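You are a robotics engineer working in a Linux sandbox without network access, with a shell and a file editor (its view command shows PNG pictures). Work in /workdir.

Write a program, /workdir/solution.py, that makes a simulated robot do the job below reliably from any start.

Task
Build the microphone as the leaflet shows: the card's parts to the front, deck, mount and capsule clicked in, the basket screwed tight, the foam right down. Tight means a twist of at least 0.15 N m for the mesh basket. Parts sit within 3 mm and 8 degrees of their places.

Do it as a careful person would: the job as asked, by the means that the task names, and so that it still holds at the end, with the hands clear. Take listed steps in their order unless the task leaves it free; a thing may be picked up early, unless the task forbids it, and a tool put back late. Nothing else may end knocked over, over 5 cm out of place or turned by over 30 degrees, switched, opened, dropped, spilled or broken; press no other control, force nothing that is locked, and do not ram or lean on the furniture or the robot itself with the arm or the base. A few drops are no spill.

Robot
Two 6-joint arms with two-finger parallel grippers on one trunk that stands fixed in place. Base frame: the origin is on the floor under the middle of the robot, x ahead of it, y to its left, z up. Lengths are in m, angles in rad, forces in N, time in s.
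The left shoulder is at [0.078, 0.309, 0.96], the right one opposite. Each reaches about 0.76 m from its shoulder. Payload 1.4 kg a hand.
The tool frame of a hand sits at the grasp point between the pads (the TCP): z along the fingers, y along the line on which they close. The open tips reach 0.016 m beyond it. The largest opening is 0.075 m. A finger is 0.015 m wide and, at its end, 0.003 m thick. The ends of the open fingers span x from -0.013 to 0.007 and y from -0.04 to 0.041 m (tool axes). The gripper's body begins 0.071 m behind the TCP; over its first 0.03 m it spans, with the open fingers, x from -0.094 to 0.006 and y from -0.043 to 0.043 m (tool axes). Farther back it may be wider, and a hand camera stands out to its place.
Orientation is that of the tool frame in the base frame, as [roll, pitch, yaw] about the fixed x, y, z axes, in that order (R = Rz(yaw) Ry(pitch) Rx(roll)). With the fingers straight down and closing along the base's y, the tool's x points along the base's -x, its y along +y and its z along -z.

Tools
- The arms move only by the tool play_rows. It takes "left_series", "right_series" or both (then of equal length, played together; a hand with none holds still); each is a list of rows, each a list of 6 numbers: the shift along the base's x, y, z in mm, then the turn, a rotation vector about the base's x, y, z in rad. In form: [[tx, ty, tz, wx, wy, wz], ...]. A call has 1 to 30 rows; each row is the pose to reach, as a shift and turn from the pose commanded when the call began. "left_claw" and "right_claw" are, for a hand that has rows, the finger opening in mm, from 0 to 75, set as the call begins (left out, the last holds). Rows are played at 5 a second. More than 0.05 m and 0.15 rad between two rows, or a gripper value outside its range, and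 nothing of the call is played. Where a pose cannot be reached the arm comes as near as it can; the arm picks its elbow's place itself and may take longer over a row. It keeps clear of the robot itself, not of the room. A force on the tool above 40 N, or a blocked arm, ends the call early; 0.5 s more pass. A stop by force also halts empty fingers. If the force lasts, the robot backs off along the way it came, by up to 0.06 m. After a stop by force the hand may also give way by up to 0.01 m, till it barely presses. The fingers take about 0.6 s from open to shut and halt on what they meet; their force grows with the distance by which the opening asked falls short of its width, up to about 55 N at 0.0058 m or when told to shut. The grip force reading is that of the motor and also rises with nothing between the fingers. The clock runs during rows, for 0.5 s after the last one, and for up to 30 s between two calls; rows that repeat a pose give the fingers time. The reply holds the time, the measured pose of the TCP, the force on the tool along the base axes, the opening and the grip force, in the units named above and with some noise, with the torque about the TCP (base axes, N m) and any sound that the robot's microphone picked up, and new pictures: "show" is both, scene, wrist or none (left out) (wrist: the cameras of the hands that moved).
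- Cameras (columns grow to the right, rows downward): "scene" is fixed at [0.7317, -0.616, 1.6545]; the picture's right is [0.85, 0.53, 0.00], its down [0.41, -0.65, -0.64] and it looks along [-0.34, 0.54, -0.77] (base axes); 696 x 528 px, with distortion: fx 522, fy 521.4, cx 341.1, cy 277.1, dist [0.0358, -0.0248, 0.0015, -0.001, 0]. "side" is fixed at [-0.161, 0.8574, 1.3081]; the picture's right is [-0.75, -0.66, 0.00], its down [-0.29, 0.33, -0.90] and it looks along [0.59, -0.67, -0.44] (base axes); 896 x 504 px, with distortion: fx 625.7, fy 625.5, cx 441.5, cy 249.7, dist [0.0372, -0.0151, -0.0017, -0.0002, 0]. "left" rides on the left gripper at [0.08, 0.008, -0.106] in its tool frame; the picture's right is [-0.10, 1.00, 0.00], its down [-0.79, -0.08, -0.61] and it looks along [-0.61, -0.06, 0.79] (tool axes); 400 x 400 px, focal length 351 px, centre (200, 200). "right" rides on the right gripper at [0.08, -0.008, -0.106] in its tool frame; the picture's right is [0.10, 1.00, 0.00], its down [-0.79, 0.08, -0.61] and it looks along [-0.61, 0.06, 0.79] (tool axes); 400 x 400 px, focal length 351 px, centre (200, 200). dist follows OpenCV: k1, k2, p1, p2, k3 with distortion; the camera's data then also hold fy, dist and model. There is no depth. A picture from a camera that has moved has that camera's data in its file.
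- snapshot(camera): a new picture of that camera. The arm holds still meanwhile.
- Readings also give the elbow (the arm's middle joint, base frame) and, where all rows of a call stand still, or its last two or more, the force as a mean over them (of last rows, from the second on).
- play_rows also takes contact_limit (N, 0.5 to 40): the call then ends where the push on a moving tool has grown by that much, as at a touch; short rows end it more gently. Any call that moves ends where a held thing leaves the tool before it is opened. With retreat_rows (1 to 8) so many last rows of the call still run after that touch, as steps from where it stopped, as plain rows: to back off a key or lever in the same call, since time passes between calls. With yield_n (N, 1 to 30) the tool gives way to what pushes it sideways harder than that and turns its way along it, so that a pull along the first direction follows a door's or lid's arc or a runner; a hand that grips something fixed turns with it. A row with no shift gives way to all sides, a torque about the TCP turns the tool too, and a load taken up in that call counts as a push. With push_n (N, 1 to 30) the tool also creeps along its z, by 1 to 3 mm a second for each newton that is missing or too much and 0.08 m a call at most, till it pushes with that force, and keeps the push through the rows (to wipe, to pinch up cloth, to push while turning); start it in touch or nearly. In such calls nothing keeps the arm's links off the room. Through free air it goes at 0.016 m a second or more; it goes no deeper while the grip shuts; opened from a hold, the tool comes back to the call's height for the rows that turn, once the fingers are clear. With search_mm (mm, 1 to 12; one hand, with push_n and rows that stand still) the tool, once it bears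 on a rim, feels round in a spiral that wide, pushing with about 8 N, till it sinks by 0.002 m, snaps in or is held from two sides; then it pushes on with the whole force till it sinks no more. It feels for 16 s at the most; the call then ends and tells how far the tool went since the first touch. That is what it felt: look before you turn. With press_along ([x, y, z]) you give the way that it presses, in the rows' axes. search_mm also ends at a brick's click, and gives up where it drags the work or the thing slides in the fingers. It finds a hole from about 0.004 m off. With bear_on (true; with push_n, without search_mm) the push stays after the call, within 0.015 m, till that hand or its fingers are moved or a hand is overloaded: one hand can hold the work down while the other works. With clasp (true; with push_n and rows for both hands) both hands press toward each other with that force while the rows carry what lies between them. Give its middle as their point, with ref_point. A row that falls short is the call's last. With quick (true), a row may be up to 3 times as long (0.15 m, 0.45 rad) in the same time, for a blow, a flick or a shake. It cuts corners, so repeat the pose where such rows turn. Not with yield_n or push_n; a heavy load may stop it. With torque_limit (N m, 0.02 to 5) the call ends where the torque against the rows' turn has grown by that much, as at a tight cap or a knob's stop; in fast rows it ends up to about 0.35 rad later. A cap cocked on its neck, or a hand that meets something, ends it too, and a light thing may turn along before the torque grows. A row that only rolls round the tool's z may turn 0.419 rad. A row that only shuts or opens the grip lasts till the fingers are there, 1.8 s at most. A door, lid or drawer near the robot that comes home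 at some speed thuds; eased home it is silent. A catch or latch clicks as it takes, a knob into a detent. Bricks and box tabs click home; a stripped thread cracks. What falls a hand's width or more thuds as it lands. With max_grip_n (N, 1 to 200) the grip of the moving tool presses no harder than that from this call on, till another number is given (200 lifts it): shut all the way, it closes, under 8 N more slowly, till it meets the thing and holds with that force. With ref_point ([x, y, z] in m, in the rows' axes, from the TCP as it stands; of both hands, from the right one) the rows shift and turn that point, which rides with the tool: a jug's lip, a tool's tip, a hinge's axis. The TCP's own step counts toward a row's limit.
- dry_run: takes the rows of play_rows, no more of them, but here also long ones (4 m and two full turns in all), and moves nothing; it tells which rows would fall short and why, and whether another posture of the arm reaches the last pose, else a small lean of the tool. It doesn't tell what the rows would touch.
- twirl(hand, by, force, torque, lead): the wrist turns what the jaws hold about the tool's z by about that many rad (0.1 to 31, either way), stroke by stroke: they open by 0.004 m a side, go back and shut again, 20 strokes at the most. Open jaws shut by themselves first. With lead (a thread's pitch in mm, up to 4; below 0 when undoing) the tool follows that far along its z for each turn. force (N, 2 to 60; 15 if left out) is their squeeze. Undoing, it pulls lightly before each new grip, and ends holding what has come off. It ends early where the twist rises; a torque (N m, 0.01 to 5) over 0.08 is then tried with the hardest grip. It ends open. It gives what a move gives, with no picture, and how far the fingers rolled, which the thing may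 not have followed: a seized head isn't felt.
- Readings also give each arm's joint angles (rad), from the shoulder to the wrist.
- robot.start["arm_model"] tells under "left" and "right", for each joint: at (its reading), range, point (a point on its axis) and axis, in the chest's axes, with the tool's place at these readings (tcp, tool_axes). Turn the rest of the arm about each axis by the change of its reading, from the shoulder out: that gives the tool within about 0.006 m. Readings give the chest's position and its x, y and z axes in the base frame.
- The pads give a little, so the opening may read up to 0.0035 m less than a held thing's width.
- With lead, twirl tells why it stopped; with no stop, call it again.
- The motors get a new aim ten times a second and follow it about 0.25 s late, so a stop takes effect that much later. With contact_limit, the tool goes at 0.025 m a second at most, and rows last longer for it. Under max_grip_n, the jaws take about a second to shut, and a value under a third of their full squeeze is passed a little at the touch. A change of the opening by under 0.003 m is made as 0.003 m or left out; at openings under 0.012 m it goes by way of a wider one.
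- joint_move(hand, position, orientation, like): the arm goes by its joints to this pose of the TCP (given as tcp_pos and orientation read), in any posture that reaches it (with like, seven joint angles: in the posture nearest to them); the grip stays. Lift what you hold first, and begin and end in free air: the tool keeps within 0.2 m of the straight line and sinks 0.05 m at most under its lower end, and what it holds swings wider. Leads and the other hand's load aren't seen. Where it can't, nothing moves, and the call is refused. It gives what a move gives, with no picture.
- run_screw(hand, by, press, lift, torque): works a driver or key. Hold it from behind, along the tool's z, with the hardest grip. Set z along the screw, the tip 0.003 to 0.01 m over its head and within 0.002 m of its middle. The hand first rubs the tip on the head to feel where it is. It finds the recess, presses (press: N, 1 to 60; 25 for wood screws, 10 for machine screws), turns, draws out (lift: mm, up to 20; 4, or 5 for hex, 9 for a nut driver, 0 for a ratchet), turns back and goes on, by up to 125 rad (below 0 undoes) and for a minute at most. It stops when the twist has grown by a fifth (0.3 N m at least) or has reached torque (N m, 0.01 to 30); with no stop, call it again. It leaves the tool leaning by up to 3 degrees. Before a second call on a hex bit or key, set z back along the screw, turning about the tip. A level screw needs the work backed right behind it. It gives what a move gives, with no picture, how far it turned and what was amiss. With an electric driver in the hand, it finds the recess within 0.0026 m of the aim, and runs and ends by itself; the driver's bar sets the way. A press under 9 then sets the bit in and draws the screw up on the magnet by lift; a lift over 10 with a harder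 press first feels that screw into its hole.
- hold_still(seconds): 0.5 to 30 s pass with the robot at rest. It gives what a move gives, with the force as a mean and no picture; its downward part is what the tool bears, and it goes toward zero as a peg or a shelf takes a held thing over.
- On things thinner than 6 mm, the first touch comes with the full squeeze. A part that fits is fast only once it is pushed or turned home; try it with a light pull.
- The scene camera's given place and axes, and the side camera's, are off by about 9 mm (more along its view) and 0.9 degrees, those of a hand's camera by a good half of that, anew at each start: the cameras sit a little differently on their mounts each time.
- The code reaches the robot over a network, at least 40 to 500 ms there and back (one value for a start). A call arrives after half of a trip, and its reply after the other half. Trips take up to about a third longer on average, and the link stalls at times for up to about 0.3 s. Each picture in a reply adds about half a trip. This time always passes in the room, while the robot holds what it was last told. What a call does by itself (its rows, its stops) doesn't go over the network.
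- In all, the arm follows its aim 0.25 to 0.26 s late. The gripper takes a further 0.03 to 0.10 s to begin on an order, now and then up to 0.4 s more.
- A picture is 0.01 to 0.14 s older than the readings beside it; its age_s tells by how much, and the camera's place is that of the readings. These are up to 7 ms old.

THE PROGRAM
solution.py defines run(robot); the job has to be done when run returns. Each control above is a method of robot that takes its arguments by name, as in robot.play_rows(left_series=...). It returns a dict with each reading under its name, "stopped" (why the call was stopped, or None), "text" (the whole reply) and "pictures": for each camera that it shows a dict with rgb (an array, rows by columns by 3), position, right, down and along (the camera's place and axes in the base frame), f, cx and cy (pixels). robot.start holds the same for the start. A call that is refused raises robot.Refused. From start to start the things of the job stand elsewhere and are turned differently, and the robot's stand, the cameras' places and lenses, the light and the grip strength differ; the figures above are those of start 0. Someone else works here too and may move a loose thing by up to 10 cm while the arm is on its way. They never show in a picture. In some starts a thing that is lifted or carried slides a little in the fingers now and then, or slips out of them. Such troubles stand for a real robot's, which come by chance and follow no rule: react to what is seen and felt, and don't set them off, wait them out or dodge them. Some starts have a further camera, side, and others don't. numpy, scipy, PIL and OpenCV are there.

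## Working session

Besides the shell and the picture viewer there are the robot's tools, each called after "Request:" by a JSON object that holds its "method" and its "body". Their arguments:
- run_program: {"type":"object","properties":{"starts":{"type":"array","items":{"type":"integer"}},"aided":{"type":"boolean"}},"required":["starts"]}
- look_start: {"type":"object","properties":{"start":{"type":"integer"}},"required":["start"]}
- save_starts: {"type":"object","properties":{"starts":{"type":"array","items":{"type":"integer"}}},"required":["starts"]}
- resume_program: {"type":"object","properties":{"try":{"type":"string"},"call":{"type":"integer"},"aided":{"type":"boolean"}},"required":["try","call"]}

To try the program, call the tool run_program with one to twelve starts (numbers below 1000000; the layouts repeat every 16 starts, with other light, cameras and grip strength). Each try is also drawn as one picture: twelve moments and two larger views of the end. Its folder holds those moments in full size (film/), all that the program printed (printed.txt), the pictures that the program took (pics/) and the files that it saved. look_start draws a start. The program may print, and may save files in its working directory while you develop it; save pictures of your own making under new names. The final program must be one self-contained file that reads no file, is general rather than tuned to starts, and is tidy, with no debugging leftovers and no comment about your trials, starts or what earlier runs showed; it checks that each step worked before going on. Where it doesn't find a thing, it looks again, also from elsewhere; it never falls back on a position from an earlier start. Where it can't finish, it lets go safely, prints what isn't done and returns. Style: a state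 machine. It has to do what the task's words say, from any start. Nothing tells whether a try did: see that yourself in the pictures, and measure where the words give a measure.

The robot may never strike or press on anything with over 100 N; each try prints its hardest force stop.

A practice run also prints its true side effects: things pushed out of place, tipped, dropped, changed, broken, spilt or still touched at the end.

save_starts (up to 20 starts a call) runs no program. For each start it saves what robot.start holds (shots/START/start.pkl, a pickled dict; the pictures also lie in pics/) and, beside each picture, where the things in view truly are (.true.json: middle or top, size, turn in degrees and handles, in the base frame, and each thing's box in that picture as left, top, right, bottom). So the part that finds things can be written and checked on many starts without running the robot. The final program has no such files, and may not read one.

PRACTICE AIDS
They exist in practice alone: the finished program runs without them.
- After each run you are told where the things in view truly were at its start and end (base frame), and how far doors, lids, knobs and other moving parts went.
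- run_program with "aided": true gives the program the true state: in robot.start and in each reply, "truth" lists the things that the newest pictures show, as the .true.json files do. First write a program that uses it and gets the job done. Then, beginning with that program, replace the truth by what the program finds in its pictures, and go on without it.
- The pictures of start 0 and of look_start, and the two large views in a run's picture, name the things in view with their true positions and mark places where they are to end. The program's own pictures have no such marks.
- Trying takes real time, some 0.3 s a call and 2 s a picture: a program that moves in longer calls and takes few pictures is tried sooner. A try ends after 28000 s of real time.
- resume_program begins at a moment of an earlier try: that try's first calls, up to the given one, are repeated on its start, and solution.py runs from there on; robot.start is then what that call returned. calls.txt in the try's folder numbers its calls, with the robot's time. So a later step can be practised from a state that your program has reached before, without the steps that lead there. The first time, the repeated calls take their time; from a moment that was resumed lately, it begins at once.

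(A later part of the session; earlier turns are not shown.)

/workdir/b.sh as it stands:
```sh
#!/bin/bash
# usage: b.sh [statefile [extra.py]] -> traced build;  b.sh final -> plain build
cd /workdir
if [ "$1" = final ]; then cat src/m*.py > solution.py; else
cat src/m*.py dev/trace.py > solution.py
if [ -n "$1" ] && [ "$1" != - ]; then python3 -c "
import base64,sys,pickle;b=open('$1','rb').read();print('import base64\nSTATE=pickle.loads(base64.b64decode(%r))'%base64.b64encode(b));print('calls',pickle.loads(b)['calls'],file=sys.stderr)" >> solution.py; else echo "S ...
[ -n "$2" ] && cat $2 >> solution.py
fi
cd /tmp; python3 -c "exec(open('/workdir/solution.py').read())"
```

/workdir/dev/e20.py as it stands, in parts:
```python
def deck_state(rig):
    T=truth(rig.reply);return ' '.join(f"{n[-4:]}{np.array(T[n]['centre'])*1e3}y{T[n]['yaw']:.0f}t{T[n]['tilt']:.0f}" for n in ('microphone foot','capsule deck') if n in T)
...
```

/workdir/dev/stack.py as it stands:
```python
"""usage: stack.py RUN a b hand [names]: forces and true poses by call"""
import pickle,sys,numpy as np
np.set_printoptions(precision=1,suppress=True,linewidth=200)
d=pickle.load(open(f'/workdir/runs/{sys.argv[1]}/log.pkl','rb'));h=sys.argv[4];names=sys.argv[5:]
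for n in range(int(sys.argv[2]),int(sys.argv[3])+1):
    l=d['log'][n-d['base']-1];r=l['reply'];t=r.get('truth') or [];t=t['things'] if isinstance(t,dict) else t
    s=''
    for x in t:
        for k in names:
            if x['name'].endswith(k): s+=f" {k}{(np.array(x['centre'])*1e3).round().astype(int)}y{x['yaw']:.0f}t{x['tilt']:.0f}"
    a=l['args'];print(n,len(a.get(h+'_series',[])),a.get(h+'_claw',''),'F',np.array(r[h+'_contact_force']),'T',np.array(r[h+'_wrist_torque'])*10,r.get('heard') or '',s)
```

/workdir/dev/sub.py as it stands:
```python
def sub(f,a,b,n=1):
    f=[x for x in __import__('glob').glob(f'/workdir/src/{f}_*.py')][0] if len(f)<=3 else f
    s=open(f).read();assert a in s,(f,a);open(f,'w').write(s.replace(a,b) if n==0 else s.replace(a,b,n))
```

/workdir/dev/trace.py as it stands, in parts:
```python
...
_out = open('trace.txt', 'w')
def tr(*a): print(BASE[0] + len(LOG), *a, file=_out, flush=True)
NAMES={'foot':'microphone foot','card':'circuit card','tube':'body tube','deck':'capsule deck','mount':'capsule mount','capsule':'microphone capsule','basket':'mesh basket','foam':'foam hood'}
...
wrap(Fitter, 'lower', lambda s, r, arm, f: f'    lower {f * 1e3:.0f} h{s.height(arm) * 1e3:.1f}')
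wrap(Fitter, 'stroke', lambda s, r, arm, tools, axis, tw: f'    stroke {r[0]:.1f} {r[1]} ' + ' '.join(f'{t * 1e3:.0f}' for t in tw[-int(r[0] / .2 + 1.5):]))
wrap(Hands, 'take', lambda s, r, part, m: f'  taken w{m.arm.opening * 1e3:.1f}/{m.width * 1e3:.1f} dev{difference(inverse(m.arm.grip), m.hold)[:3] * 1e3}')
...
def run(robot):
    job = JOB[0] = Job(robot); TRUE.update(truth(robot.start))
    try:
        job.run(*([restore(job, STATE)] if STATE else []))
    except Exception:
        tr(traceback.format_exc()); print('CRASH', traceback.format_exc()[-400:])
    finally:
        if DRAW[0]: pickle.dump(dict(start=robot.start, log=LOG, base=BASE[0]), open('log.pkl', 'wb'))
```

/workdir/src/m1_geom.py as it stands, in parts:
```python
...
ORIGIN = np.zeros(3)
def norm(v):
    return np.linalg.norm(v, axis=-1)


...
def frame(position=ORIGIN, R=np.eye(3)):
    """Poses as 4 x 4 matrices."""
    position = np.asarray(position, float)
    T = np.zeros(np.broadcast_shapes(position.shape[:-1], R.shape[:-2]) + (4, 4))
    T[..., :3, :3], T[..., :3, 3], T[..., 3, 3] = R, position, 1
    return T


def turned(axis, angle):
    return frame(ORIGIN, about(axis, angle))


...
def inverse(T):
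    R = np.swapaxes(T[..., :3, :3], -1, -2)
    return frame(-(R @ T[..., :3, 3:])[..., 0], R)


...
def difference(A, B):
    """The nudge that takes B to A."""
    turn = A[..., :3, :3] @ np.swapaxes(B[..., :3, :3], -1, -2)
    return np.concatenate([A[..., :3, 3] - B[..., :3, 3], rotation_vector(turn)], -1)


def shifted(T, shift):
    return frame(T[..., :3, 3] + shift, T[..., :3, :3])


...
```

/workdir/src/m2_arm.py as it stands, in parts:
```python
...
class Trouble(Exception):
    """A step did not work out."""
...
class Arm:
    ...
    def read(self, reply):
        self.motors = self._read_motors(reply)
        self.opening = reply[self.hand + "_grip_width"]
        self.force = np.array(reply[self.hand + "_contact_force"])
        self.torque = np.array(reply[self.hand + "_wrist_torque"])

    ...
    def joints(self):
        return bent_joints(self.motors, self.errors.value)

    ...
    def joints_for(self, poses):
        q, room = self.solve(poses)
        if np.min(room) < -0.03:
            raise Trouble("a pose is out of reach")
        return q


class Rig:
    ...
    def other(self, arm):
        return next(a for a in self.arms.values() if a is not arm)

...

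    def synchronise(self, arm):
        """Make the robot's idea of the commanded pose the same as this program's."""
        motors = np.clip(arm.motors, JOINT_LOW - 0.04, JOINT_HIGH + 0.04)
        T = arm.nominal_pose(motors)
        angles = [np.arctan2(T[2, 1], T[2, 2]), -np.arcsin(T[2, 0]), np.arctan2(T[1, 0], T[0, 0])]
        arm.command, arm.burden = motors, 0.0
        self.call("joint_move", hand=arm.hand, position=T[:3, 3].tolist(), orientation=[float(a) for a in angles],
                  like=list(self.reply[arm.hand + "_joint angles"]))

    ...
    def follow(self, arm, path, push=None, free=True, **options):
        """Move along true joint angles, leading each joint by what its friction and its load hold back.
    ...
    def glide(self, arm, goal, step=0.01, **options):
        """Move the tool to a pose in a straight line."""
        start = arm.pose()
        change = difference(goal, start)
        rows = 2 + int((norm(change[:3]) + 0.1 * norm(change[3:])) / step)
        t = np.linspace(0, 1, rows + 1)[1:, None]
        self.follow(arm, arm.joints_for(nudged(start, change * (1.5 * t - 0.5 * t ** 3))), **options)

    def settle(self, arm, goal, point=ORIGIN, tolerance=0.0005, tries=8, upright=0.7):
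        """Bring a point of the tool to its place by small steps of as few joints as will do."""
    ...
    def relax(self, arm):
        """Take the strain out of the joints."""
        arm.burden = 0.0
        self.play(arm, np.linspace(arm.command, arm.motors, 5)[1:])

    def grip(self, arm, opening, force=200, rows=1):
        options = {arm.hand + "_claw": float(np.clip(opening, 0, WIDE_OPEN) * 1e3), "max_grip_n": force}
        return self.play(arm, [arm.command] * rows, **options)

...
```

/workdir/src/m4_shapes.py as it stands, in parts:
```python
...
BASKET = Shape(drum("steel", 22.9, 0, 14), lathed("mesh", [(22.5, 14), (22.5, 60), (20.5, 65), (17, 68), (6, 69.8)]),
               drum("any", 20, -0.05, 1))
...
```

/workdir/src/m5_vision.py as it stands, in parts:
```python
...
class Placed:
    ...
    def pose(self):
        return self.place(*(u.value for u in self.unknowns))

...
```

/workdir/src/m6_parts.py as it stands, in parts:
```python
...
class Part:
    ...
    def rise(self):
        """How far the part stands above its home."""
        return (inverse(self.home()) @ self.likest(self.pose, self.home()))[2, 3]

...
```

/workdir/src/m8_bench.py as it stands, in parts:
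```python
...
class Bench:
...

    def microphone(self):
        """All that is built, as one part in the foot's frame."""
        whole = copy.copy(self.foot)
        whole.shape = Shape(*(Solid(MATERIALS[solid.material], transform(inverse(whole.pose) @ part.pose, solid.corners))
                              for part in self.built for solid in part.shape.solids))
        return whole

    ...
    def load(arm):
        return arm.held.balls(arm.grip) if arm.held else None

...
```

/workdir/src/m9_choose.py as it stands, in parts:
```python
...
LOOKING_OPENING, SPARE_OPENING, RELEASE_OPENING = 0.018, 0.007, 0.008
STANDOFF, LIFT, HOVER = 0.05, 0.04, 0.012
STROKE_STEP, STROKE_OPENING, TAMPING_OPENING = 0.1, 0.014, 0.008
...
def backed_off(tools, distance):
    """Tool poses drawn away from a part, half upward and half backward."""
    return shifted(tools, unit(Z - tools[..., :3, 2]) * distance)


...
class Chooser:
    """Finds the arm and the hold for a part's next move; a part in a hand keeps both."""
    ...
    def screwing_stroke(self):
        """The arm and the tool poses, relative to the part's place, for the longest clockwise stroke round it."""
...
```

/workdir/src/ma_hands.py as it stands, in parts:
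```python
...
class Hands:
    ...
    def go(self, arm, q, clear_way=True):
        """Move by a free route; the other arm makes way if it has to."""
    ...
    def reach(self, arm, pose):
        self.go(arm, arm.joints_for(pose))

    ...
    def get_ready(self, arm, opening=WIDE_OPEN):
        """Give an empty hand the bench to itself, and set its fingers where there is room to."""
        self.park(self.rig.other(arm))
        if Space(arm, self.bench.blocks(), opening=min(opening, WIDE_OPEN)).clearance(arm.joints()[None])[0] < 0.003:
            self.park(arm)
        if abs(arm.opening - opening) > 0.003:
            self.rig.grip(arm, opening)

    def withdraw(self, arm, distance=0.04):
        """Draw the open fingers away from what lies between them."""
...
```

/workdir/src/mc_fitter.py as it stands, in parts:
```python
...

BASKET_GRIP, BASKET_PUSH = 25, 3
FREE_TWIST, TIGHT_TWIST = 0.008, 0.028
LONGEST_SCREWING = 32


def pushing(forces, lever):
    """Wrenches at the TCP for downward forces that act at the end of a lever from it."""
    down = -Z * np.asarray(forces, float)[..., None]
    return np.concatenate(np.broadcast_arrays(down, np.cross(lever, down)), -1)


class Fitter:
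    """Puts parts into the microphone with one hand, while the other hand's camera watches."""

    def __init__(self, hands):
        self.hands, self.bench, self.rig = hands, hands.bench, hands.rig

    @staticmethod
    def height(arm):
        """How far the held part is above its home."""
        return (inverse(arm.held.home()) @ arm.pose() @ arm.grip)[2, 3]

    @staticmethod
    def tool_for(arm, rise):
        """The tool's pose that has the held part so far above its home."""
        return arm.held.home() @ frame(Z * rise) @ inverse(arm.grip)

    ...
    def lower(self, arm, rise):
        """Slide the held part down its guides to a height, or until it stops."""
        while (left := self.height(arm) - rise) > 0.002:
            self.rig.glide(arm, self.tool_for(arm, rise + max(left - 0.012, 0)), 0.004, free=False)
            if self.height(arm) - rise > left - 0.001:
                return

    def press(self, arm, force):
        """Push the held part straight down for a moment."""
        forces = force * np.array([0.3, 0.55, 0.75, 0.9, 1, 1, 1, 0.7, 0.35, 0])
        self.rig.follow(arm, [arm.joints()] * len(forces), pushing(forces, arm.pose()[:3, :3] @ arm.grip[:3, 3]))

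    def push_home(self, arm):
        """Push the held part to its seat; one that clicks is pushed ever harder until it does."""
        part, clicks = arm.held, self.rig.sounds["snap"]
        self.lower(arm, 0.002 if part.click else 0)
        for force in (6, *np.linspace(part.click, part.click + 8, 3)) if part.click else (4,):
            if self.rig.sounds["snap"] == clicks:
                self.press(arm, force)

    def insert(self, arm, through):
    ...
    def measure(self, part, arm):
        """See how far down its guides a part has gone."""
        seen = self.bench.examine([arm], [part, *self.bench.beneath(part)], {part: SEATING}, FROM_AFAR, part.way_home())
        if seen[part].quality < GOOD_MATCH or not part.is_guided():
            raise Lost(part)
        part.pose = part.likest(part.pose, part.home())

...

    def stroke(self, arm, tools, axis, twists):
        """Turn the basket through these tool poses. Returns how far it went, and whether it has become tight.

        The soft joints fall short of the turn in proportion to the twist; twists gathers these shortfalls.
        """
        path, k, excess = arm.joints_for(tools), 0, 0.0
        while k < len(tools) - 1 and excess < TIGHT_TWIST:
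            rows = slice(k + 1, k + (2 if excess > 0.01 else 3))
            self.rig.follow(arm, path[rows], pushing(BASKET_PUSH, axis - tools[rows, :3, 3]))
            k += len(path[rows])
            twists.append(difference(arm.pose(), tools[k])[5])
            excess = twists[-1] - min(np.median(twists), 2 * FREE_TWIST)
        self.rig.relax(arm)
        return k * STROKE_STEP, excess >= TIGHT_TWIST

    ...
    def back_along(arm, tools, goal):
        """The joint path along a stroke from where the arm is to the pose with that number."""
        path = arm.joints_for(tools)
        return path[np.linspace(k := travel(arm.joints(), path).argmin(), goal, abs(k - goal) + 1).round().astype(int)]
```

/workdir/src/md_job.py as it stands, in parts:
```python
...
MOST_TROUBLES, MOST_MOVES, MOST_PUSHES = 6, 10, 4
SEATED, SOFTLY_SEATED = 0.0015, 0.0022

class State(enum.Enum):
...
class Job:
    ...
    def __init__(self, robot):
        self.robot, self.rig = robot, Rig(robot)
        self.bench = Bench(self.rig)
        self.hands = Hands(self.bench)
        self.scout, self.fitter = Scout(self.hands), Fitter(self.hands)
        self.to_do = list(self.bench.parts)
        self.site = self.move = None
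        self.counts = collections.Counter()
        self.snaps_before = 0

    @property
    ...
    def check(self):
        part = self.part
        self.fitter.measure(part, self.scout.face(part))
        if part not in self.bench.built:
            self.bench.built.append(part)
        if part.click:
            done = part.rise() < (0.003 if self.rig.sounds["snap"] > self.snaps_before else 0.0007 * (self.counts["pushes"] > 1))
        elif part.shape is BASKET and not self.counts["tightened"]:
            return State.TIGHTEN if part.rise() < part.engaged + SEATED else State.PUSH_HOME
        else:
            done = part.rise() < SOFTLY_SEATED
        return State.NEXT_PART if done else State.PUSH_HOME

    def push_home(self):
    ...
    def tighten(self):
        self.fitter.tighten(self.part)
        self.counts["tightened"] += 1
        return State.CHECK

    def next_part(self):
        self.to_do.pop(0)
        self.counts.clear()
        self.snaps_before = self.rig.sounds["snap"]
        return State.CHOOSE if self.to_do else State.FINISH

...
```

```bash
cd /workdir && cat > /tmp/ed3.py <<'EOF'
exec(open('dev/sub.py').read())
sub('m2','''    def synchronise(self, arm):''','''    def clips(self):
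        """How many clips are fast, going by the sounds of their catching and letting go."""
        return self.sounds["snap"] - self.sounds["pop"]

    def synchronise(self, arm):''')
sub('m8','''    def microphone(self):''','''    def open_clips(self, part):
        """How many of the clips from the foot up to this part have not caught."""
        return sum(bool(other.click) for other in self.parts[:self.parts.index(part) + 1]) - self.rig.clips()

    def microphone(self):''')
s=open('src/mc_fitter.py').read()
i=s.index('    def stroke(');j=s.index('    @staticmethod\n    def back_along')
s=s[:i]+'''    def twist(self, arm, axis, angles):
        """Turn the hand clockwise round an upright axis, from wherever the held thing has drawn it."""
        tools = frame(axis) @ turned(Z, -np.asarray(angles)) @ frame(-axis) @ arm.pose()
        self.rig.follow(arm, arm.joints_for(tools), pushing(BASKET_PUSH, axis - tools[:, :3, 3]))

    def stroke(self, arm, axis, length, shortfalls):
        """Turn the basket by up to so much. Returns how far it went, and whether it has become tight.

        The soft joints fall short of the turn in proportion to the twist; shortfalls gathers by how much.
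        """
        clips, asked, done, excess = self.rig.clips(), 0.0, 0.0, 0.0
        while asked < length - STROKE_STEP / 2 and excess < TIGHT_TWIST and self.rig.clips() >= clips:
            if excess > RISING_TWIST:
                self.rig.grip(arm, 0, FIRM_GRIP)
            steps = np.arange(1, 3) * STROKE_STEP * (0.5 if excess > RISING_TWIST or asked > length - 0.15 else 1)
            before = arm.pose()
            self.twist(arm, axis, asked - done + steps)
            asked, done = asked + steps[-1], done + difference(before, arm.pose())[5]
            shortfalls.append(asked - done)
            excess = shortfalls[-1] - min(np.median(shortfalls), 2 * FREE_TWIST)
        if self.rig.clips() < clips:
            self.twist(arm, axis, [-STROKE_STEP / 2, -STROKE_STEP])
        self.rig.relax(arm)
        return done, excess >= TIGHT_TWIST

    def tighten(self, basket):
        """Screw the basket down, stroke by stroke. Returns whether the twist shows it to be tight."""
        arm, holds = Chooser(self.bench, basket).screwing_stroke()
        if arm is None:
            raise Trouble("no hand can turn the basket")
        width, middle = basket.holds.widths[0], len(holds) // 2
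        self.hands.get_ready(arm, width + LOOKING_OPENING)
        self.hands.reach(arm, backed_off(shifted(holds[middle], basket.pose[:3, 3]), STANDOFF))
        self.measure(basket, arm)
        axis = basket.pose[:3, 3]
        tools = shifted(holds, axis)
        self.rig.glide(arm, tools[middle])
        shortfalls, turn, tight = [FREE_TWIST] * 3, 0.0, False
        while turn < LONGEST_SCREWING and not tight and self.bench.open_clips(basket) <= 0:
            self.rig.follow(arm, self.back_along(arm, tools, 0))
            self.rig.settle(arm, tools[0], tolerance=0.0007, tries=3)
            self.rig.grip(arm, 0, LIGHT_GRIP)
            if abs(arm.opening - width) > 0.005:
                raise Trouble("the fingers missed the basket")
            angle, tight = self.stroke(arm, axis, (len(tools) - 1) * STROKE_STEP, shortfalls)
            turn += angle
            self.rig.grip(arm, width + STROKE_OPENING)
        self.rig.follow(arm, self.back_along(arm, tools, middle))
        self.hands.withdraw(arm)
        return tight

'''+s[j:]
open('src/mc_fitter.py','w').write(s)
sub('mc','''BASKET_GRIP, BASKET_PUSH = 25, 3
FREE_TWIST, TIGHT_TWIST = 0.008, 0.028''','''LIGHT_GRIP, FIRM_GRIP, BASKET_PUSH = 9, 25, 4
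FREE_TWIST, RISING_TWIST, TIGHT_TWIST = 0.008, 0.01, 0.028''')
sub('mc','''        """Push the held part to its seat; one that clicks is pushed ever harder until it does."""
        part, clicks = arm.held, self.rig.sounds["snap"]
        self.lower(arm, 0.002 if part.click else 0)
        for force in (6, *np.linspace(part.click, part.click + 8, 3)) if part.click else (4,):
            if self.rig.sounds["snap"] == clicks:
                self.press(arm, force)
''','''        """Push the held part to its seat, ever harder while its clip or one beneath it is open."""
        part = arm.held
        self.lower(arm, 0.002 if part.click else part.engaged)
        self.press(arm, 6 if part.click else 4)
        for force in CLICK_FORCES[CLICK_FORCES >= (part.click or 24)]:
            if self.bench.open_clips(part) > 0:
                self.rig.grip(arm, 0)
                self.press(arm, force)
''')
sub('mc','LONGEST_SCREWING = 32\n','LONGEST_SCREWING = 32\nCLICK_FORCES = np.array([18, 21, 24, 28, 32])\n')
sub('md','''        if part.click:
            done = part.rise() < (0.003 if self.rig.sounds["snap"] > self.snaps_before else 0.0007 * (self.counts["pushes"] > 1))
        elif part.shape is BASKET and not self.counts["tightened"]:
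            return State.TIGHTEN if part.rise() < part.engaged + SEATED else State.PUSH_HOME
        else:
            done = part.rise() < SOFTLY_SEATED
        return State.NEXT_PART if done else State.PUSH_HOME
''','''        if self.bench.open_clips(part) > 0:
            return State.PUSH_HOME
        if part.shape is BASKET and not self.counts["tight"]:
            return State.TIGHTEN if part.rise() < part.engaged + SEATED else State.PUSH_HOME
        return State.NEXT_PART if part.rise() < SEATED else State.PUSH_HOME
''')
sub('md','SEATED, SOFTLY_SEATED = 0.0015, 0.0022','SEATED = 0.0022')
sub('md','''        self.fitter.tighten(self.part)
        self.counts["tightened"] += 1
''','''        self.counts["tight"] = self.fitter.tighten(self.part)
        if not self.counts["tight"] and self.bench.open_clips(self.part) <= 0:
            raise Trouble("the basket does not get tight")
''')
sub('md','''        self.snaps_before = 0
''','')
sub('md','''        self.snaps_before = self.rig.sounds["snap"]
''','')
s=open('dev/trace.py').read()
s=s.replace("lambda s, r, arm, tools, axis, tw:","lambda s, r, arm, axis, length, tw:")
open('dev/trace.py','w').write(s)
EOF
python3 /tmp/ed3.py && ./b.sh runs/025_start11/c0432_tighten.state
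```

```text
calls 432
```

Request:
{"method": "resume_program", "body": {"try": "025_start11", "call": 432, "aided": true}}

```text
start 11: the program ran to its end; ended at 1714 s after 281 calls; force stops 0; side effects: none; picture: runs/027_start11/film.png
truly, at the start (base frame, m): microphone foot middle [0.502, 0.03, 0.833], turned 75.0 degrees; circuit card middle [0.399, 0.077, 0.774], turned 40.0 degrees; body tube middle [0.556, 0.185, 0.809], turned -117.0 degrees; foam hood middle [0.485, -0.305, 0.792], turned -172.0 degrees; capsule deck middle [0.482, 0.263, 0.78], turned 173.0 degrees; capsule mount middle [0.415, 0.265, 0.783], turned -90.0 degrees; microphone capsule middle [0.415, -0.085, 0.794], turned -90.0 degrees; mesh basket middle [0.505, -0.09, 0.804], turned -90.0 degrees; microphone kit board middle [0.46, 0.045, 0.779], turned -90.0 degrees; cassette deck rewind button middle [0.645, 0.135, 0.826], slid to -0.0 (shut 0.0, open 0.002); cassette deck play button middle [0.645, 0.095, 0.826], slid to -0.0 (shut 0.0, open 0.002); cassette deck power switch middle [0.659, 0.21, 0.835], turned to 0.0 degrees (shut 0.0, open 50.0); cassette deck forward button middle [0.645, 0.055, 0.826], slid to -0.0 (shut 0.0, open 0.002); disc writer verify button middle [0.63, -0.353, 0.802], slid to -0.0 (shut 0.0, open 0.002); drum sampler erase button middle [0.635, -0.525, 0.807], slid to -0.0 (shut 0.0, open 0.002); cassette deck stop button middle [0.645, 0.015, 0.826], slid to -0.0 (shut 0.0, open 0.002)
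truly, at the end (base frame, m): microphone foot middle [0.452, -0.011, 0.833], turned 89.0 degrees; body tube middle [0.453, -0.011, 0.857], turned 180.0 degrees; foam hood middle [0.485, -0.305, 0.792], turned -172.0 degrees; capsule deck middle [0.455, -0.011, 0.902], turned 92.0 degrees; mesh basket middle [0.455, -0.011, 0.942], turned -33.0 degrees; microphone leaflet middle [0.446, 0.608, 0.893], turned -90.0 degrees; disc writer verify button middle [0.63, -0.353, 0.802], slid to -0.0 (shut 0.0, open 0.002); cable tester test button middle [0.642, 0.395, 0.807], slid to -0.0 (shut 0.0, open 0.002)
truly, parts that move: cassette deck rewind button slides from 0 (shut) to 2 (open) mm: -0 at the start, -0 to -0 on the way, -0 at the end; cassette deck play button slides from 0 (shut) to 2 (open) mm: -0 at the start, -0 to -0 on the way, -0 at the end; cassette deck power switch turns from 0 (shut) to 50 (open) degrees: 0 at the start, 0 to 0 on the way, 0 at the end; cassette deck forward button slides from 0 (shut) to 2 (open) mm: -0 at the start, -0 to -0 on the way, -0 at the end; disc writer verify button slides from 0 (shut) to 2 (open) mm: -0 at the start, -0 to -0 on the way, -0 at the end; drum sampler erase button slides from 0 (shut) to 2 (open) mm: -0 at the start, -0 to -0 on the way, -0 at the end; cassette deck stop button slides from 0 (shut) to 2 (open) mm: -0 at the start, -0 to -0 on the way, -0 at the end; cassette deck dub button slides from 0 (shut) to 2 (open) mm: -0 at the start, -0 to -0 on the way, -0 at the end
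Not done: basket, foam
```

```bash
cd /workdir && cat runs/027_start11/trace.txt | cut -c1-200 | head -70
```

```text
432 TIGHTEN basket t1054
436   ex T basket 99/80/211 0/0/0 0/0/0 94/65/35 74/92/66 0/0/0 0/0/0 d[-0.7  0.   0.3 -0.1  1.2 -0.2] off[0.3 0.4 4.2][0.6 0.  0. ] TRUE xy[-1.  0.] z141 yaw-128 tilt0
454     stroke 2.2 False 8 3 7 3 4 2 4 2 4 4 7 7
472     stroke 2.2 False 7 11 8 7 10 10 8 9 4 8 7 9
490     stroke 2.2 False 9 11 14 11 10 14 8 8 7 12 11 6
508     stroke 2.2 False 6 6 9 10 7 7 9 10 2 8 8 4
526     stroke 2.2 False 4 6 6 6 7 8 8 9 10 11 6 7
543 HEARD pop
545     stroke 2.2 False 7 5 7 6 9 5 8 8 6 5 8 6
546 HEARD snap
563     stroke 2.2 False 6 7 5 6 9 9 8 10 5 7 6 7
580 MOVED body tube [ 2. -1.  1.]
580 MOVED capsule deck [ 2. -1.  1.]
581     stroke 2.2 False 7 5 5 6 3 7 9 7 8 8 7 30
596 HEARD pop
598     stroke 1.9 False 3 9 13 8 6 7 7 13 26 8
601 CHECK basket t1397
606   ex T basket 97/78/193 0/0/0 0/0/0 99/89/81 77/72/81 0/0/0 0/0/0 d[ 4.1  0.2 -3.8  0.5 -2.4  0.2] off[ 0.2 -0.9  0.3][-1.8 -0.4  0. ] TRUE xy[2. 0.] z138 yaw-121 tilt0
606 PUSH_HOME basket t1415
610   ex  basket 96/77/191 0/0/0 0/0/0 50/60/8 55/88/31 0/0/0 0/0/0 d[ 0.2 -0.3  0.6 -1.6  1.8  0.3] off[-0.4 -0.3  0.8][0.  1.1 0. ] TRUE xy[2. 0.] z138 yaw-121 tilt0
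617   taken w44.8/45.0 dev[ 0.   0.  -0.4]
617     lower 4 h-0.1
618     press 4 h0.0
620     press 24 h0.1
622     press 28 h-0.1
624     press 32 h-0.1
627 CHECK basket t1470
631   ex T basket 93/78/185 0/0/0 0/0/0 100/89/80 79/71/76 0/0/0 0/0/0 d[ 0.7  0.4  0.7  1.2 -0.7  0.7] off[ 0.1 -0.4  0.6][-0.6 -0.2  0. ] TRUE xy[2. 0.] z138 yaw-122 tilt0
631 PUSH_HOME basket t1486
635   ex  basket 96/77/178 0/0/0 0/0/0 0/29/0 64/93/14 0/0/0 0/0/0 d[ 0.2 -1.1  0.1 -1.5  0.6 -0.2] off[-0.4 -0.   0.6][0.  1.3 0. ] TRUE xy[2. 0.] z138 yaw-122 tilt0
643   taken w44.8/45.0 dev[-0.3 -0.2  0.4]
643     lower 4 h0.6
644     press 4 h0.6
646     press 24 h0.7
648     press 28 h0.5
650     press 32 h0.6
653 CHECK basket t1542
657   ex T basket 94/78/198 0/0/0 0/0/0 100/88/73 80/75/70 0/0/0 0/0/0 d[ 0.8  0.3 -0.7  1.7 -2.   0.5] off[ 0.2 -1.8 -0.1][-2.2 -0.3  0. ] TRUE xy[3. 0.] z138 yaw-122 tilt0
657 PUSH_HOME basket t1558
661   ex  basket 97/77/187 0/0/0 0/0/0 33/65/6 77/87/26 0/0/0 0/0/0 d[-1.2 -0.8  0.4 -1.4  2.  -0.3] off[-0.7 -0.4  0.3][-0.1  1.  -0. ] TRUE xy[3. 0.] z138 yaw-122 tilt0
670   taken w44.6/45.0 dev[ 0.   0.  -0.9]
670     lower 4 h0.3
671     press 4 h0.4
673     press 24 h0.4
675     press 28 h0.3
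677     press 32 h0.2
680 CHECK basket t1615
684   ex T basket 92/78/200 0/0/0 0/0/0 100/89/79 88/71/74 0/0/0 0/0/0 d[ 0.3  1.8 -0.1  1.4 -1.1  0.7] off[ 0.1 -0.4  0.1][-1.4 -0.3  0. ] TRUE xy[3. 0.] z138 yaw-122 tilt0
684 PUSH_HOME basket t1631
688   ex  basket 98/77/202 0/0/0 0/0/0 33/56/15 77/88/48 0/0/0 0/0/0 d[ 0.2 -0.5  0.7 -1.5  1.3 -0.3] off[-0.5 -0.2  0.7][0.  1.1 0. ] TRUE xy[3. 0.] z138 yaw-122 tilt0
696   taken w44.6/45.0 dev[ 0.2  0.1 -0.9]
696     lower 4 h0.9
697     press 4 h0.8
699     press 24 h1.1
701     press 28 h0.7
703     press 32 h0.7
706 CHECK basket t1687
710   ex T basket 95/78/197 0/0/0 0/0/0 98/88/85 84/73/77 0/0/0 0/0/0 d[ 0.6  0.3 -0.8  1.4 -1.6  0.8] off[ 0.2 -1.6 -0. ][-1.8 -0.3  0. ] TRUE xy[3. 0.] z138 yaw-122 tilt0
710 PUSH_HOME basket t1703
710 GIVE_UP basket t1703
712 FINISH basket t1708
```

```bash
cd /workdir && python3 dev/stack.py 027_start11 539 546 left foot tube "le deck" | cut -c1-170; python3 dev/stack.py 027_start11 576 582 left foot tube "le deck" | cut -c1-170;  python3 dev/stack.py 027_start11 592 600 left foot tube "le deck" basket | cut -c1-190; python3 -c "
import cv2,pickle,numpy as np
d=pickle.load(open('runs/027_start11/log.pkl','rb'))
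for n in (575,577,579,580,594,595,596): print(n,d['log'][n-433]['reply']['left_joint angles'])
im=d['log'][606-433]['reply']['pictures'];im=list(im.values())[0]['rgb'][::-1,::-1,::-1]
cv2.imwrite('/tmp/m.png',cv2.resize(im,None,fx=2,fy=2,interpolation=cv2.INTER_CUBIC))"
```

```text
539 5  F [ 5.5 -5.   7.9] T [1.9 0.9 0.5]   foot[452 -12 833]y90t0 tube[451 -12 857]y-176t0 le deck[451 -12 902]y93t0
540 5  F [ 5.1 -4.4  7.8] T [1.3 0.3 1. ]   foot[452 -12 833]y90t0 tube[452 -12 857]y-176t0 le deck[451 -12 902]y93t0
541 5  F [-0.4  0.4  3.1] T [ 0.7 -0.1  1. ]   foot[452 -12 833]y90t0 tube[452 -12 857]y-176t0 le deck[452 -12 902]y93t0
542 5  F [ 5.1 -3.8  6.2] T [1.1 0.3 1.1]   foot[452 -12 833]y90t0 tube[452 -12 857]y-176t0 le deck[452 -12 902]y93t0
543 5  F [ 5.5 -3.9  7.3] T [1.1 0.  0.8] pop  foot[452 -12 833]y90t0 tube[452 -11 857]y-179t0 le deck[452 -11 902]y90t0
544 5  F [-0.7  0.4  2.7] T [-0.2 -0.7 -0.2]   foot[452 -12 833]y90t0 tube[452 -11 857]y-178t0 le deck[453 -11 902]y91t0
545 4  F [ 9.5 -6.5  6.1] T [1.3 0.7 0.1]   foot[452 -12 833]y90t0 tube[452 -11 857]y-178t0 le deck[453 -11 902]y91t0
546 1 59.0 F [-0.7  0.4 -0.5] T [-0.4 -0.2 -0.2] snap  foot[452 -12 833]y90t0 tube[452 -11 857]y-178t0 le deck[453 -11 902]y91t0
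576 5  F [ 6.7 -4.9  8.4] T [1.3 0.4 0.3]   foot[452 -12 833]y90t0 tube[452 -11 857]y-178t0 le deck[453 -11 902]y91t0
577 5  F [ 4.1 -3.2  5.8] T [1.3 0.2 0.5]   foot[452 -12 833]y90t0 tube[452 -11 857]y-178t0 le deck[453 -11 902]y91t0
578 5  F [ 7.6 -5.6  9.9] T [ 0.6 -0.2  0.9]   foot[452 -12 833]y90t0 tube[452 -11 857]y-178t0 le deck[453 -11 902]y91t0
579 5  F [ 6.4 -4.2  7.9] T [0.7 0.3 1. ]   foot[452 -12 833]y89t0 tube[452 -11 857]y-178t0 le deck[453 -11 902]y91t0
580 5  F [ 1.1 -0.6  3.9] T [-4.8 -6.7  0.5]   foot[453 -12 834]y89t1 tube[454 -12 858]y-178t1 le deck[455 -12 903]y90t1
581 4  F [0.2 0.  2.3] T [-2.5 -5.3 -0.6]   foot[453 -12 833]y89t0 tube[453 -11 857]y-178t0 le deck[454 -11 902]y90t0
582 1 59.0 F [-4.9  2.6 -2. ] T [-0.6 -0.2  0.1]   foot[452 -12 833]y89t0 tube[453 -11 857]y-178t0 le deck[453 -11 902]y90t0
592 5  F [ 6.9 -5.7  8.7] T [1.2 0.8 0.8]   foot[452 -11 833]y89t0 tube[453 -11 857]y-178t0 le deck[453 -11 902]y90t0 basket[453 -11 942]y-10t0
593 5  F [ 6.  -4.   8.2] T [1.3 0.8 1.5]   foot[452 -11 833]y89t0 tube[453 -11 857]y-179t0 le deck[453 -11 902]y90t0 basket[453 -11 942]y-21t0
594 5  F [ 6.4 -5.2  8.4] T [1.5 1.2 1.9]   foot[453 -11 833]y89t0 tube[453 -11 857]y-179t0 le deck[453 -11 902]y90t0 basket[453 -11 942]y-31t0
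595 1 0.0 F [ 6.7 -5.1  8.3] T [1.1 1.1 2.5]   foot[453 -11 833]y89t0 tube[453 -11 857]y-179t0 le deck[453 -11 902]y90t0 basket[453 -11 942]y-31t0
596 5  F [ 7.2 -4.7  8.7] T [1.6 0.2 1. ] pop  foot[453 -11 833]y89t0 tube[453 -11 857]y180t0 le deck[454 -11 902]y87t0 basket[454 -11 942]y-38t0
597 5  F [ 4.6 -3.4  5.9] T [ 1.2  1.1 -0.2]   foot[453 -11 833]y89t0 tube[453 -11 857]y180t0 le deck[455 -11 902]y93t0 basket[455 -11 942]y-32t0
598 4  F [-1.4  0.1  0.5] T [ 0.4  0.1 -0.1]   foot[453 -11 833]y89t0 tube[453 -11 857]y180t0 le deck[455 -11 902]y93t0 basket[455 -11 942]y-32t0
599 1 59.0 F [ 0.   0.2 -0.3] T [ 0.3  0.1 -0.2]   foot[453 -11 833]y89t0 tube[453 -11 857]y180t0 le deck[455 -11 902]y92t0 basket[455 -11 942]y-32t0
600 14  F [ 3.9 -2.1  2.8] T [-0.3 -0.2 -0.1]   foot[453 -11 833]y89t0 tube[453 -11 857]y180t0 le deck[455 -11 902]y92t0 basket[455 -11 942]y-32t0
575 [0.66, 0.646, 0.0, 1.073, 0.958, 1.492, -0.089]
577 [0.635, 0.709, 0.0, 0.96, 1.073, 1.332, -0.489]
579 [0.62, 0.845, 0.0, 0.71, 1.307, 1.215, -0.902]
580 [0.614, 0.949, 0.0, 0.527, 1.443, 1.166, -1.091]
594 [0.625, 0.757, 0.0, 0.904, 1.134, 1.265, -0.684]
595 [0.625, 0.757, 0.0, 0.904, 1.133, 1.265, -0.684]
596 [0.621, 0.805, 0.0, 0.817, 1.215, 1.232, -0.808]
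```

View /tmp/m.png

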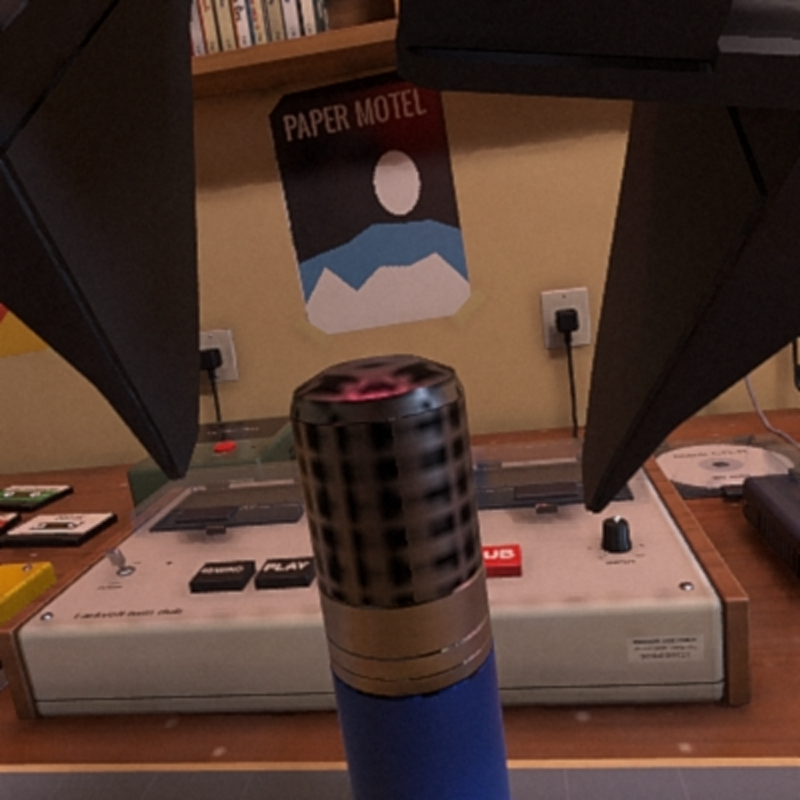

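```bash
cd /workdir && python3 - <<'EOF'
import pickle,numpy as np
np.set_printoptions(precision=1,suppress=True,linewidth=200)
for run in ('016','017','018','020','021'):
    try: d=pickle.load(open(f'runs/{run}_start11/log.pkl','rb'))
    except Exception as e: print(run,e);continue
    L=d['log'] if isinstance(d,dict) else d;last=None;print(run,len(L))
    for n,l in enumerate(L):
        r=l['reply'];t=r.get('truth') or [];t=t['things'] if isinstance(t,dict) else t;T={x['name']:x for x in t}
        import re;h=re.findall('heard: (.*)',r['text'])
        if 'capsule deck' not in T or 'microphone foot' not in T: 
            if h: print(n,h)
            continue
        a,b=T['capsule deck'],T['microphone foot'];key=(a['yaw'],b['yaw'],tuple(a['centre']),tuple(b['centre']))
        if h or key!=last: print(' ',n,h,'deck',np.array(a['centre'])*1e3,a['yaw'],'foot',np.array(b['centre'])*1e3,b['yaw'],'Tz',r['left_wrist_torque'],r['right_wrist_torque'][2],T.get('mesh basket',{}).get('yaw')) if run in('016','018') else None
        last=key
print({k:v for k,v in a.items()})
EOF
```

```text
016 231
  0 [] deck [463.  -2. 902.] 87.0 foot [463.  -2. 833.] 90.0 Tz [-0.02, -0.02, 0.01] -0.01 -90.0
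  35 ['snap'] deck [463.  -2. 902.] 87.0 foot [463.  -2. 833.] 90.0 Tz [0.07, 0.12, 0.01] -0.03 -90.0
  93 ['snap'] deck [463.  -2. 902.] 87.0 foot [463.  -2. 833.] 90.0 Tz [0.1, -0.06, -0.05] 0.04 -90.0
  149 [] deck [464.  -2. 902.] 87.0 foot [463.  -2. 833.] 90.0 Tz [0.01, 0.02, 0.01] 0.0 -90.0
  150 [] deck [464.  -2. 902.] 87.0 foot [464.  -2. 833.] 90.0 Tz [0.04, 0.03, 0.02] -0.01 -90.0
  158 [] deck [463.  -2. 902.] 87.0 foot [464.  -2. 833.] 90.0 Tz [0.01, 0.05, 0.01] -0.06 -121.0
  159 [] deck [464.  -2. 902.] 87.0 foot [463.  -2. 833.] 90.0 Tz [0.01, 0.02, -0.01] 0.05 -144.0
  160 [] deck [463.  -2. 902.] 87.0 foot [463.  -2. 833.] 90.0 Tz [-0.01, 0.06, 0.02] 0.02 -167.0
  164 [] deck [463.  -2. 902.] 87.0 foot [463.  -2. 833.] 89.0 Tz [0.02, 0.01, 0.01] 0.05 141.0
  183 ['pop'] deck [463.  -3. 902.] 86.0 foot [463.  -2. 833.] 89.0 Tz [0.0, 0.0, -0.01] -0.01 -47.0
  186 ['snap'] deck [463.  -3. 902.] 86.0 foot [463.  -2. 833.] 89.0 Tz [0.02, 0.01, 0.0] 0.01 -47.0
  209 [] deck [463.  -3. 902.] 85.0 foot [463.  -2. 833.] 89.0 Tz [0.0, -0.03, 0.0] 0.02 104.0
017 [Errno 2] No such file or directory: 'runs/017_start11/log.pkl'
018 91
  0 [] deck [463.  -3. 902.] 85.0 foot [463.  -2. 833.] 89.0 Tz [0.0, -0.03, -0.04] -0.01 -68.0
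  52 [] deck [463.  -3. 902.] 85.0 foot [464.  -2. 833.] 89.0 Tz [0.15, 0.2, 0.05] -0.02 -51.0
  58 [] deck [463.  -3. 902.] 85.0 foot [463.  -2. 833.] 89.0 Tz [0.18, 0.25, 0.15] 0.0 -84.0
  66 [] deck [463.  -1. 902.] 80.0 foot [463.   0. 833.] 84.0 Tz [0.09, 0.08, 0.63] -0.07 -97.0
  68 [] deck [464.   2. 902.] 70.0 foot [464.   2. 833.] 73.0 Tz [0.02, -0.04, 0.55] -0.04 -108.0
  70 [] deck [465.   1. 902.] 59.0 foot [465.   2. 833.] 63.0 Tz [0.0, 0.04, 0.62] -0.02 -119.0
  72 [] deck [465.   1. 902.] 59.0 foot [465.   2. 833.] 62.0 Tz [-0.04, 0.11, 0.48] -0.04 -119.0
020 76
021 67
{'name': 'capsule deck', 'centre': [0.466, 0.001, 0.902], 'size': [0.046, 0.046, 0.022], 'yaw': 59.0, 'tilt': 0, 'foot_top_z': [0.891, 0.913]}
```

```bash
cd /workdir && python3 - <<'EOF'
s=open('dev/e20.py').read()
i=s.index("    tests=[");
s=s[:i]+'''    H=.17
    def shear(d): return np.r_[d,np.cross(-Z*.1,d)]
    tests=[('pull',np.r_[Z,np.cross((basket.pose[:3,3]-tools[middle][:3,3])*[1,1,0],Z)]*1.5,0),('force -out',np.r_[-out,ORIGIN]*.8,0),('force -side',np.r_[-side,ORIGIN]*.6,0),
           ('shear out',shear(out)*1.3,8),('shear -out',shear(-out)*1.3,8),('moment -side',np.r_[ORIGIN,-side]*.1,0),('moment out',np.r_[ORIGIN,out]*.1,0),('twist back',np.r_[ORIGIN,Z]*.03,0)]
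    for name,w,push in tests:
        rig.settle(arm, tools[middle], tolerance=0.0008, tries=4)
        rig.grip(arm,0,40); pops=rig.sounds['pop']; q=arm.joints(); p0=arm.pose()
        for k in range(1,12):
            W=w*k+pushing(push,basket.pose[:3,3]-p0[:3,3])
            rig.follow(arm,[q],W)
            d=difference(arm.pose(),p0)
            if rig.sounds['pop']>pops or norm(d[:3])>.004: break
        tr(name,k,'load',w*k*[1,1,1,10,10,10],'d',d*1e3,'F',arm.force,'T',arm.torque*10,deck_state(rig))
        rig.follow(arm,[q]*8,W*np.linspace(.9,0,8)[:,None]);rig.relax(arm);rig.grip(arm,width+STROKE_OPENING)
        if self.bench.open_clips(basket)>0:
            tr('  open',deck_state(rig))
            rig.settle(arm, tools[middle], tolerance=0.0008, tries=4);rig.grip(arm,0);arm.held=basket;arm.grip=inverse(arm.pose())@basket.pose
            self.press(arm,28);arm.held=None;rig.relax(arm);rig.grip(arm,width+STROKE_OPENING)
    raise Stop()
Fitter.tighten=tighten
'''
open('dev/e20.py','w').write(s)
t=open('dev/trace.py').read()
t=t.replace("    except Exception:\n        tr(traceback","    except Stop:\n        pass\n    except Exception:\n        tr(traceback").replace("def tr(*a)","class Stop(Exception): pass\ndef tr(*a)").replace("format_exc()[-400:]","format_exc()[-150:]")
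open('dev/trace.py','w').write(t)
EOF
./b.sh runs/025_start11/c0432_tighten.state dev/e20.py
```

```text
calls 432
```

Request:
{"method": "resume_program", "body": {"try": "025_start11", "call": 432, "aided": true}}

```text
start 11: the program ran to its end; ended at 1269 s after 124 calls; force stops 0; side effects: none; picture: runs/028_start11/film.png
truly, at the start (base frame, m): microphone foot middle [0.502, 0.03, 0.833], turned 75.0 degrees; circuit card middle [0.399, 0.077, 0.774], turned 40.0 degrees; body tube middle [0.556, 0.185, 0.809], turned -117.0 degrees; foam hood middle [0.485, -0.305, 0.792], turned -172.0 degrees; capsule deck middle [0.482, 0.263, 0.78], turned 173.0 degrees; capsule mount middle [0.415, 0.265, 0.783], turned -90.0 degrees; microphone capsule middle [0.415, -0.085, 0.794], turned -90.0 degrees; mesh basket middle [0.505, -0.09, 0.804], turned -90.0 degrees; microphone kit board middle [0.46, 0.045, 0.779], turned -90.0 degrees; cassette deck rewind button middle [0.645, 0.135, 0.826], slid to -0.0 (shut 0.0, open 0.002); cassette deck play button middle [0.645, 0.095, 0.826], slid to -0.0 (shut 0.0, open 0.002); cassette deck power switch middle [0.659, 0.21, 0.835], turned to 0.0 degrees (shut 0.0, open 50.0); cassette deck forward button middle [0.645, 0.055, 0.826], slid to -0.0 (shut 0.0, open 0.002); disc writer verify button middle [0.63, -0.353, 0.802], slid to -0.0 (shut 0.0, open 0.002); drum sampler erase button middle [0.635, -0.525, 0.807], slid to -0.0 (shut 0.0, open 0.002); cassette deck stop button middle [0.645, 0.015, 0.826], slid to -0.0 (shut 0.0, open 0.002)
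truly, at the end (base frame, m): microphone foot middle [0.452, -0.013, 0.833], turned 90.0 degrees; body tube middle [0.452, -0.013, 0.857], turned -176.0 degrees; foam hood middle [0.485, -0.305, 0.792], turned -172.0 degrees; capsule deck middle [0.452, -0.013, 0.902], turned 93.0 degrees; mesh basket middle [0.452, -0.013, 0.945], turned -38.0 degrees; microphone kit board middle [0.46, 0.045, 0.779], turned -90.0 degrees; cassette deck dub button middle [0.645, -0.025, 0.826], slid to -0.0 (shut 0.0, open 0.002); cassette deck stop button middle [0.645, 0.015, 0.826], slid to -0.0 (shut 0.0, open 0.002); cassette deck forward button middle [0.645, 0.055, 0.826], slid to -0.0 (shut 0.0, open 0.002); cassette deck play button middle [0.645, 0.095, 0.826], slid to -0.0 (shut 0.0, open 0.002); cassette deck input knob middle [0.66, -0.095, 0.831], turned to 162.0 degrees (shut 0.0, open 270.0); cassette deck rewind button middle [0.645, 0.135, 0.826], slid to -0.0 (shut 0.0, open 0.002); cassette deck middle [0.715, 0.055, 0.794], turned -90.0 degrees; cassette deck power switch middle [0.659, 0.21, 0.835], turned to 0.0 degrees (shut 0.0, open 50.0); battery drawer middle [0.532, 0.025, 0.638], slid to 0.0 (shut 0.0, open 0.336); disc writer write button middle [0.63, -0.237, 0.802], slid to -0.0 (shut 0.0, open 0.002)
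truly, parts that move: cassette deck rewind button slides from 0 (shut) to 2 (open) mm: -0 at the start, -0 to -0 on the way, -0 at the end; cassette deck play button slides from 0 (shut) to 2 (open) mm: -0 at the start, -0 to -0 on the way, -0 at the end; cassette deck power switch turns from 0 (shut) to 50 (open) degrees: 0 at the start, 0 to 0 on the way, 0 at the end; cassette deck forward button slides from 0 (shut) to 2 (open) mm: -0 at the start, -0 to -0 on the way, -0 at the end; disc writer verify button slides from 0 (shut) to 2 (open) mm: -0 at the start, -0 to -0 on the way, -0 at the end; drum sampler erase button slides from 0 (shut) to 2 (open) mm: -0 at the start, -0 to -0 on the way, -0 at the end; cassette deck stop button slides from 0 (shut) to 2 (open) mm: -0 at the start, -0 to -0 on the way, -0 at the end; cassette deck dub button slides from 0 (shut) to 2 (open) mm: -0 at the start, -0 to -0 on the way, -0 at the end
```

```bash
cd /workdir && grep -v "MOVED\|File" runs/028_start11/trace.txt | cut -c1-230 | tail -n +3 | head -40
```

```text
448 pull 6 load [ 0.   0.   9.  -0.2 -0.3  0. ] d [ 1.2 -0.7  4.5 -5.4 -8.4  0.5] F [-2.5  2.4 -5.6] T [-0.5 -0.5 -0.1] foot[452. -12. 833.]y90t0 deck[451. -12. 902.]y93t0
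463 force -out 7 load [-4.4  3.5 -0.   0.   0.   0. ] d [-3.6  2.8 -0.8 10.  15.5  0.5] F [ 3.8 -1.9  2. ] T [-1.2 -1.4  0.6] foot[452. -12. 833.]y90t0 deck[451. -12. 902.]y93t0
479 force -side 8 load [-3.  -3.8 -0.   0.   0.   0. ] d [-2.5 -3.6  0.2 -8.1  4.6 -8.1] F [-0.8  7.  -2.9] T [ 0.5 -1.7  0.1] foot[452. -12. 833.]y90t0 deck[451. -12. 902.]y93t0
493 shear out 6 load [ 6.1 -4.8  0.  -4.8 -6.1  0. ] d [  4.4  -3.1  -0.3 -12.3 -17.3   0.2] F [-6.3  6.3  3.2] T [2.3 2.9 0. ] foot[453. -13. 834.]y90t1 deck[453. -14. 903.]y93t1
503 shear -out 3 load [-3.1  2.4 -0.   2.4  3.1 -0. ] d [-2.9  1.7 -2.6  8.4 13.8 -0.1] F [ 2.9 -1.8  7.4] T [-1.1 -1.4  0. ] foot[452. -13. 833.]y90t0 deck[452. -13. 902.]y93t0
520 moment -side 11 load [ 0.   0.   0.  -6.8 -8.6 -0. ] d [ 0.9 -1.1  1.2 -3.4 -6.7 -0.9] F [-2.   1.2  0.6] T [ 1.4  1.5 -0.2] foot[452. -13. 833.]y90t0 deck[452. -13. 902.]y93t0
536 moment out 11 load [ 0.   0.   0.   8.6 -6.8  0. ] d [  1.3   2.1   0.1  24.5 -18.   -4.5] F [-2.5 -0.6 -0.1] T [-1.8  2.1  0.3] foot[452. -13. 833.]y90t0 deck[452. -13. 902.]y93t0
553 twist back 11 load [0.  0.  0.  0.  0.  3.3] d [ 0.8  0.8 -0.  -2.3  1.6 11.9] F [0.4 1.3 0.5] T [ 0.2  0.1 -0.8] foot[452. -13. 833.]y90t0 deck[452. -13. 902.]y93t0
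```

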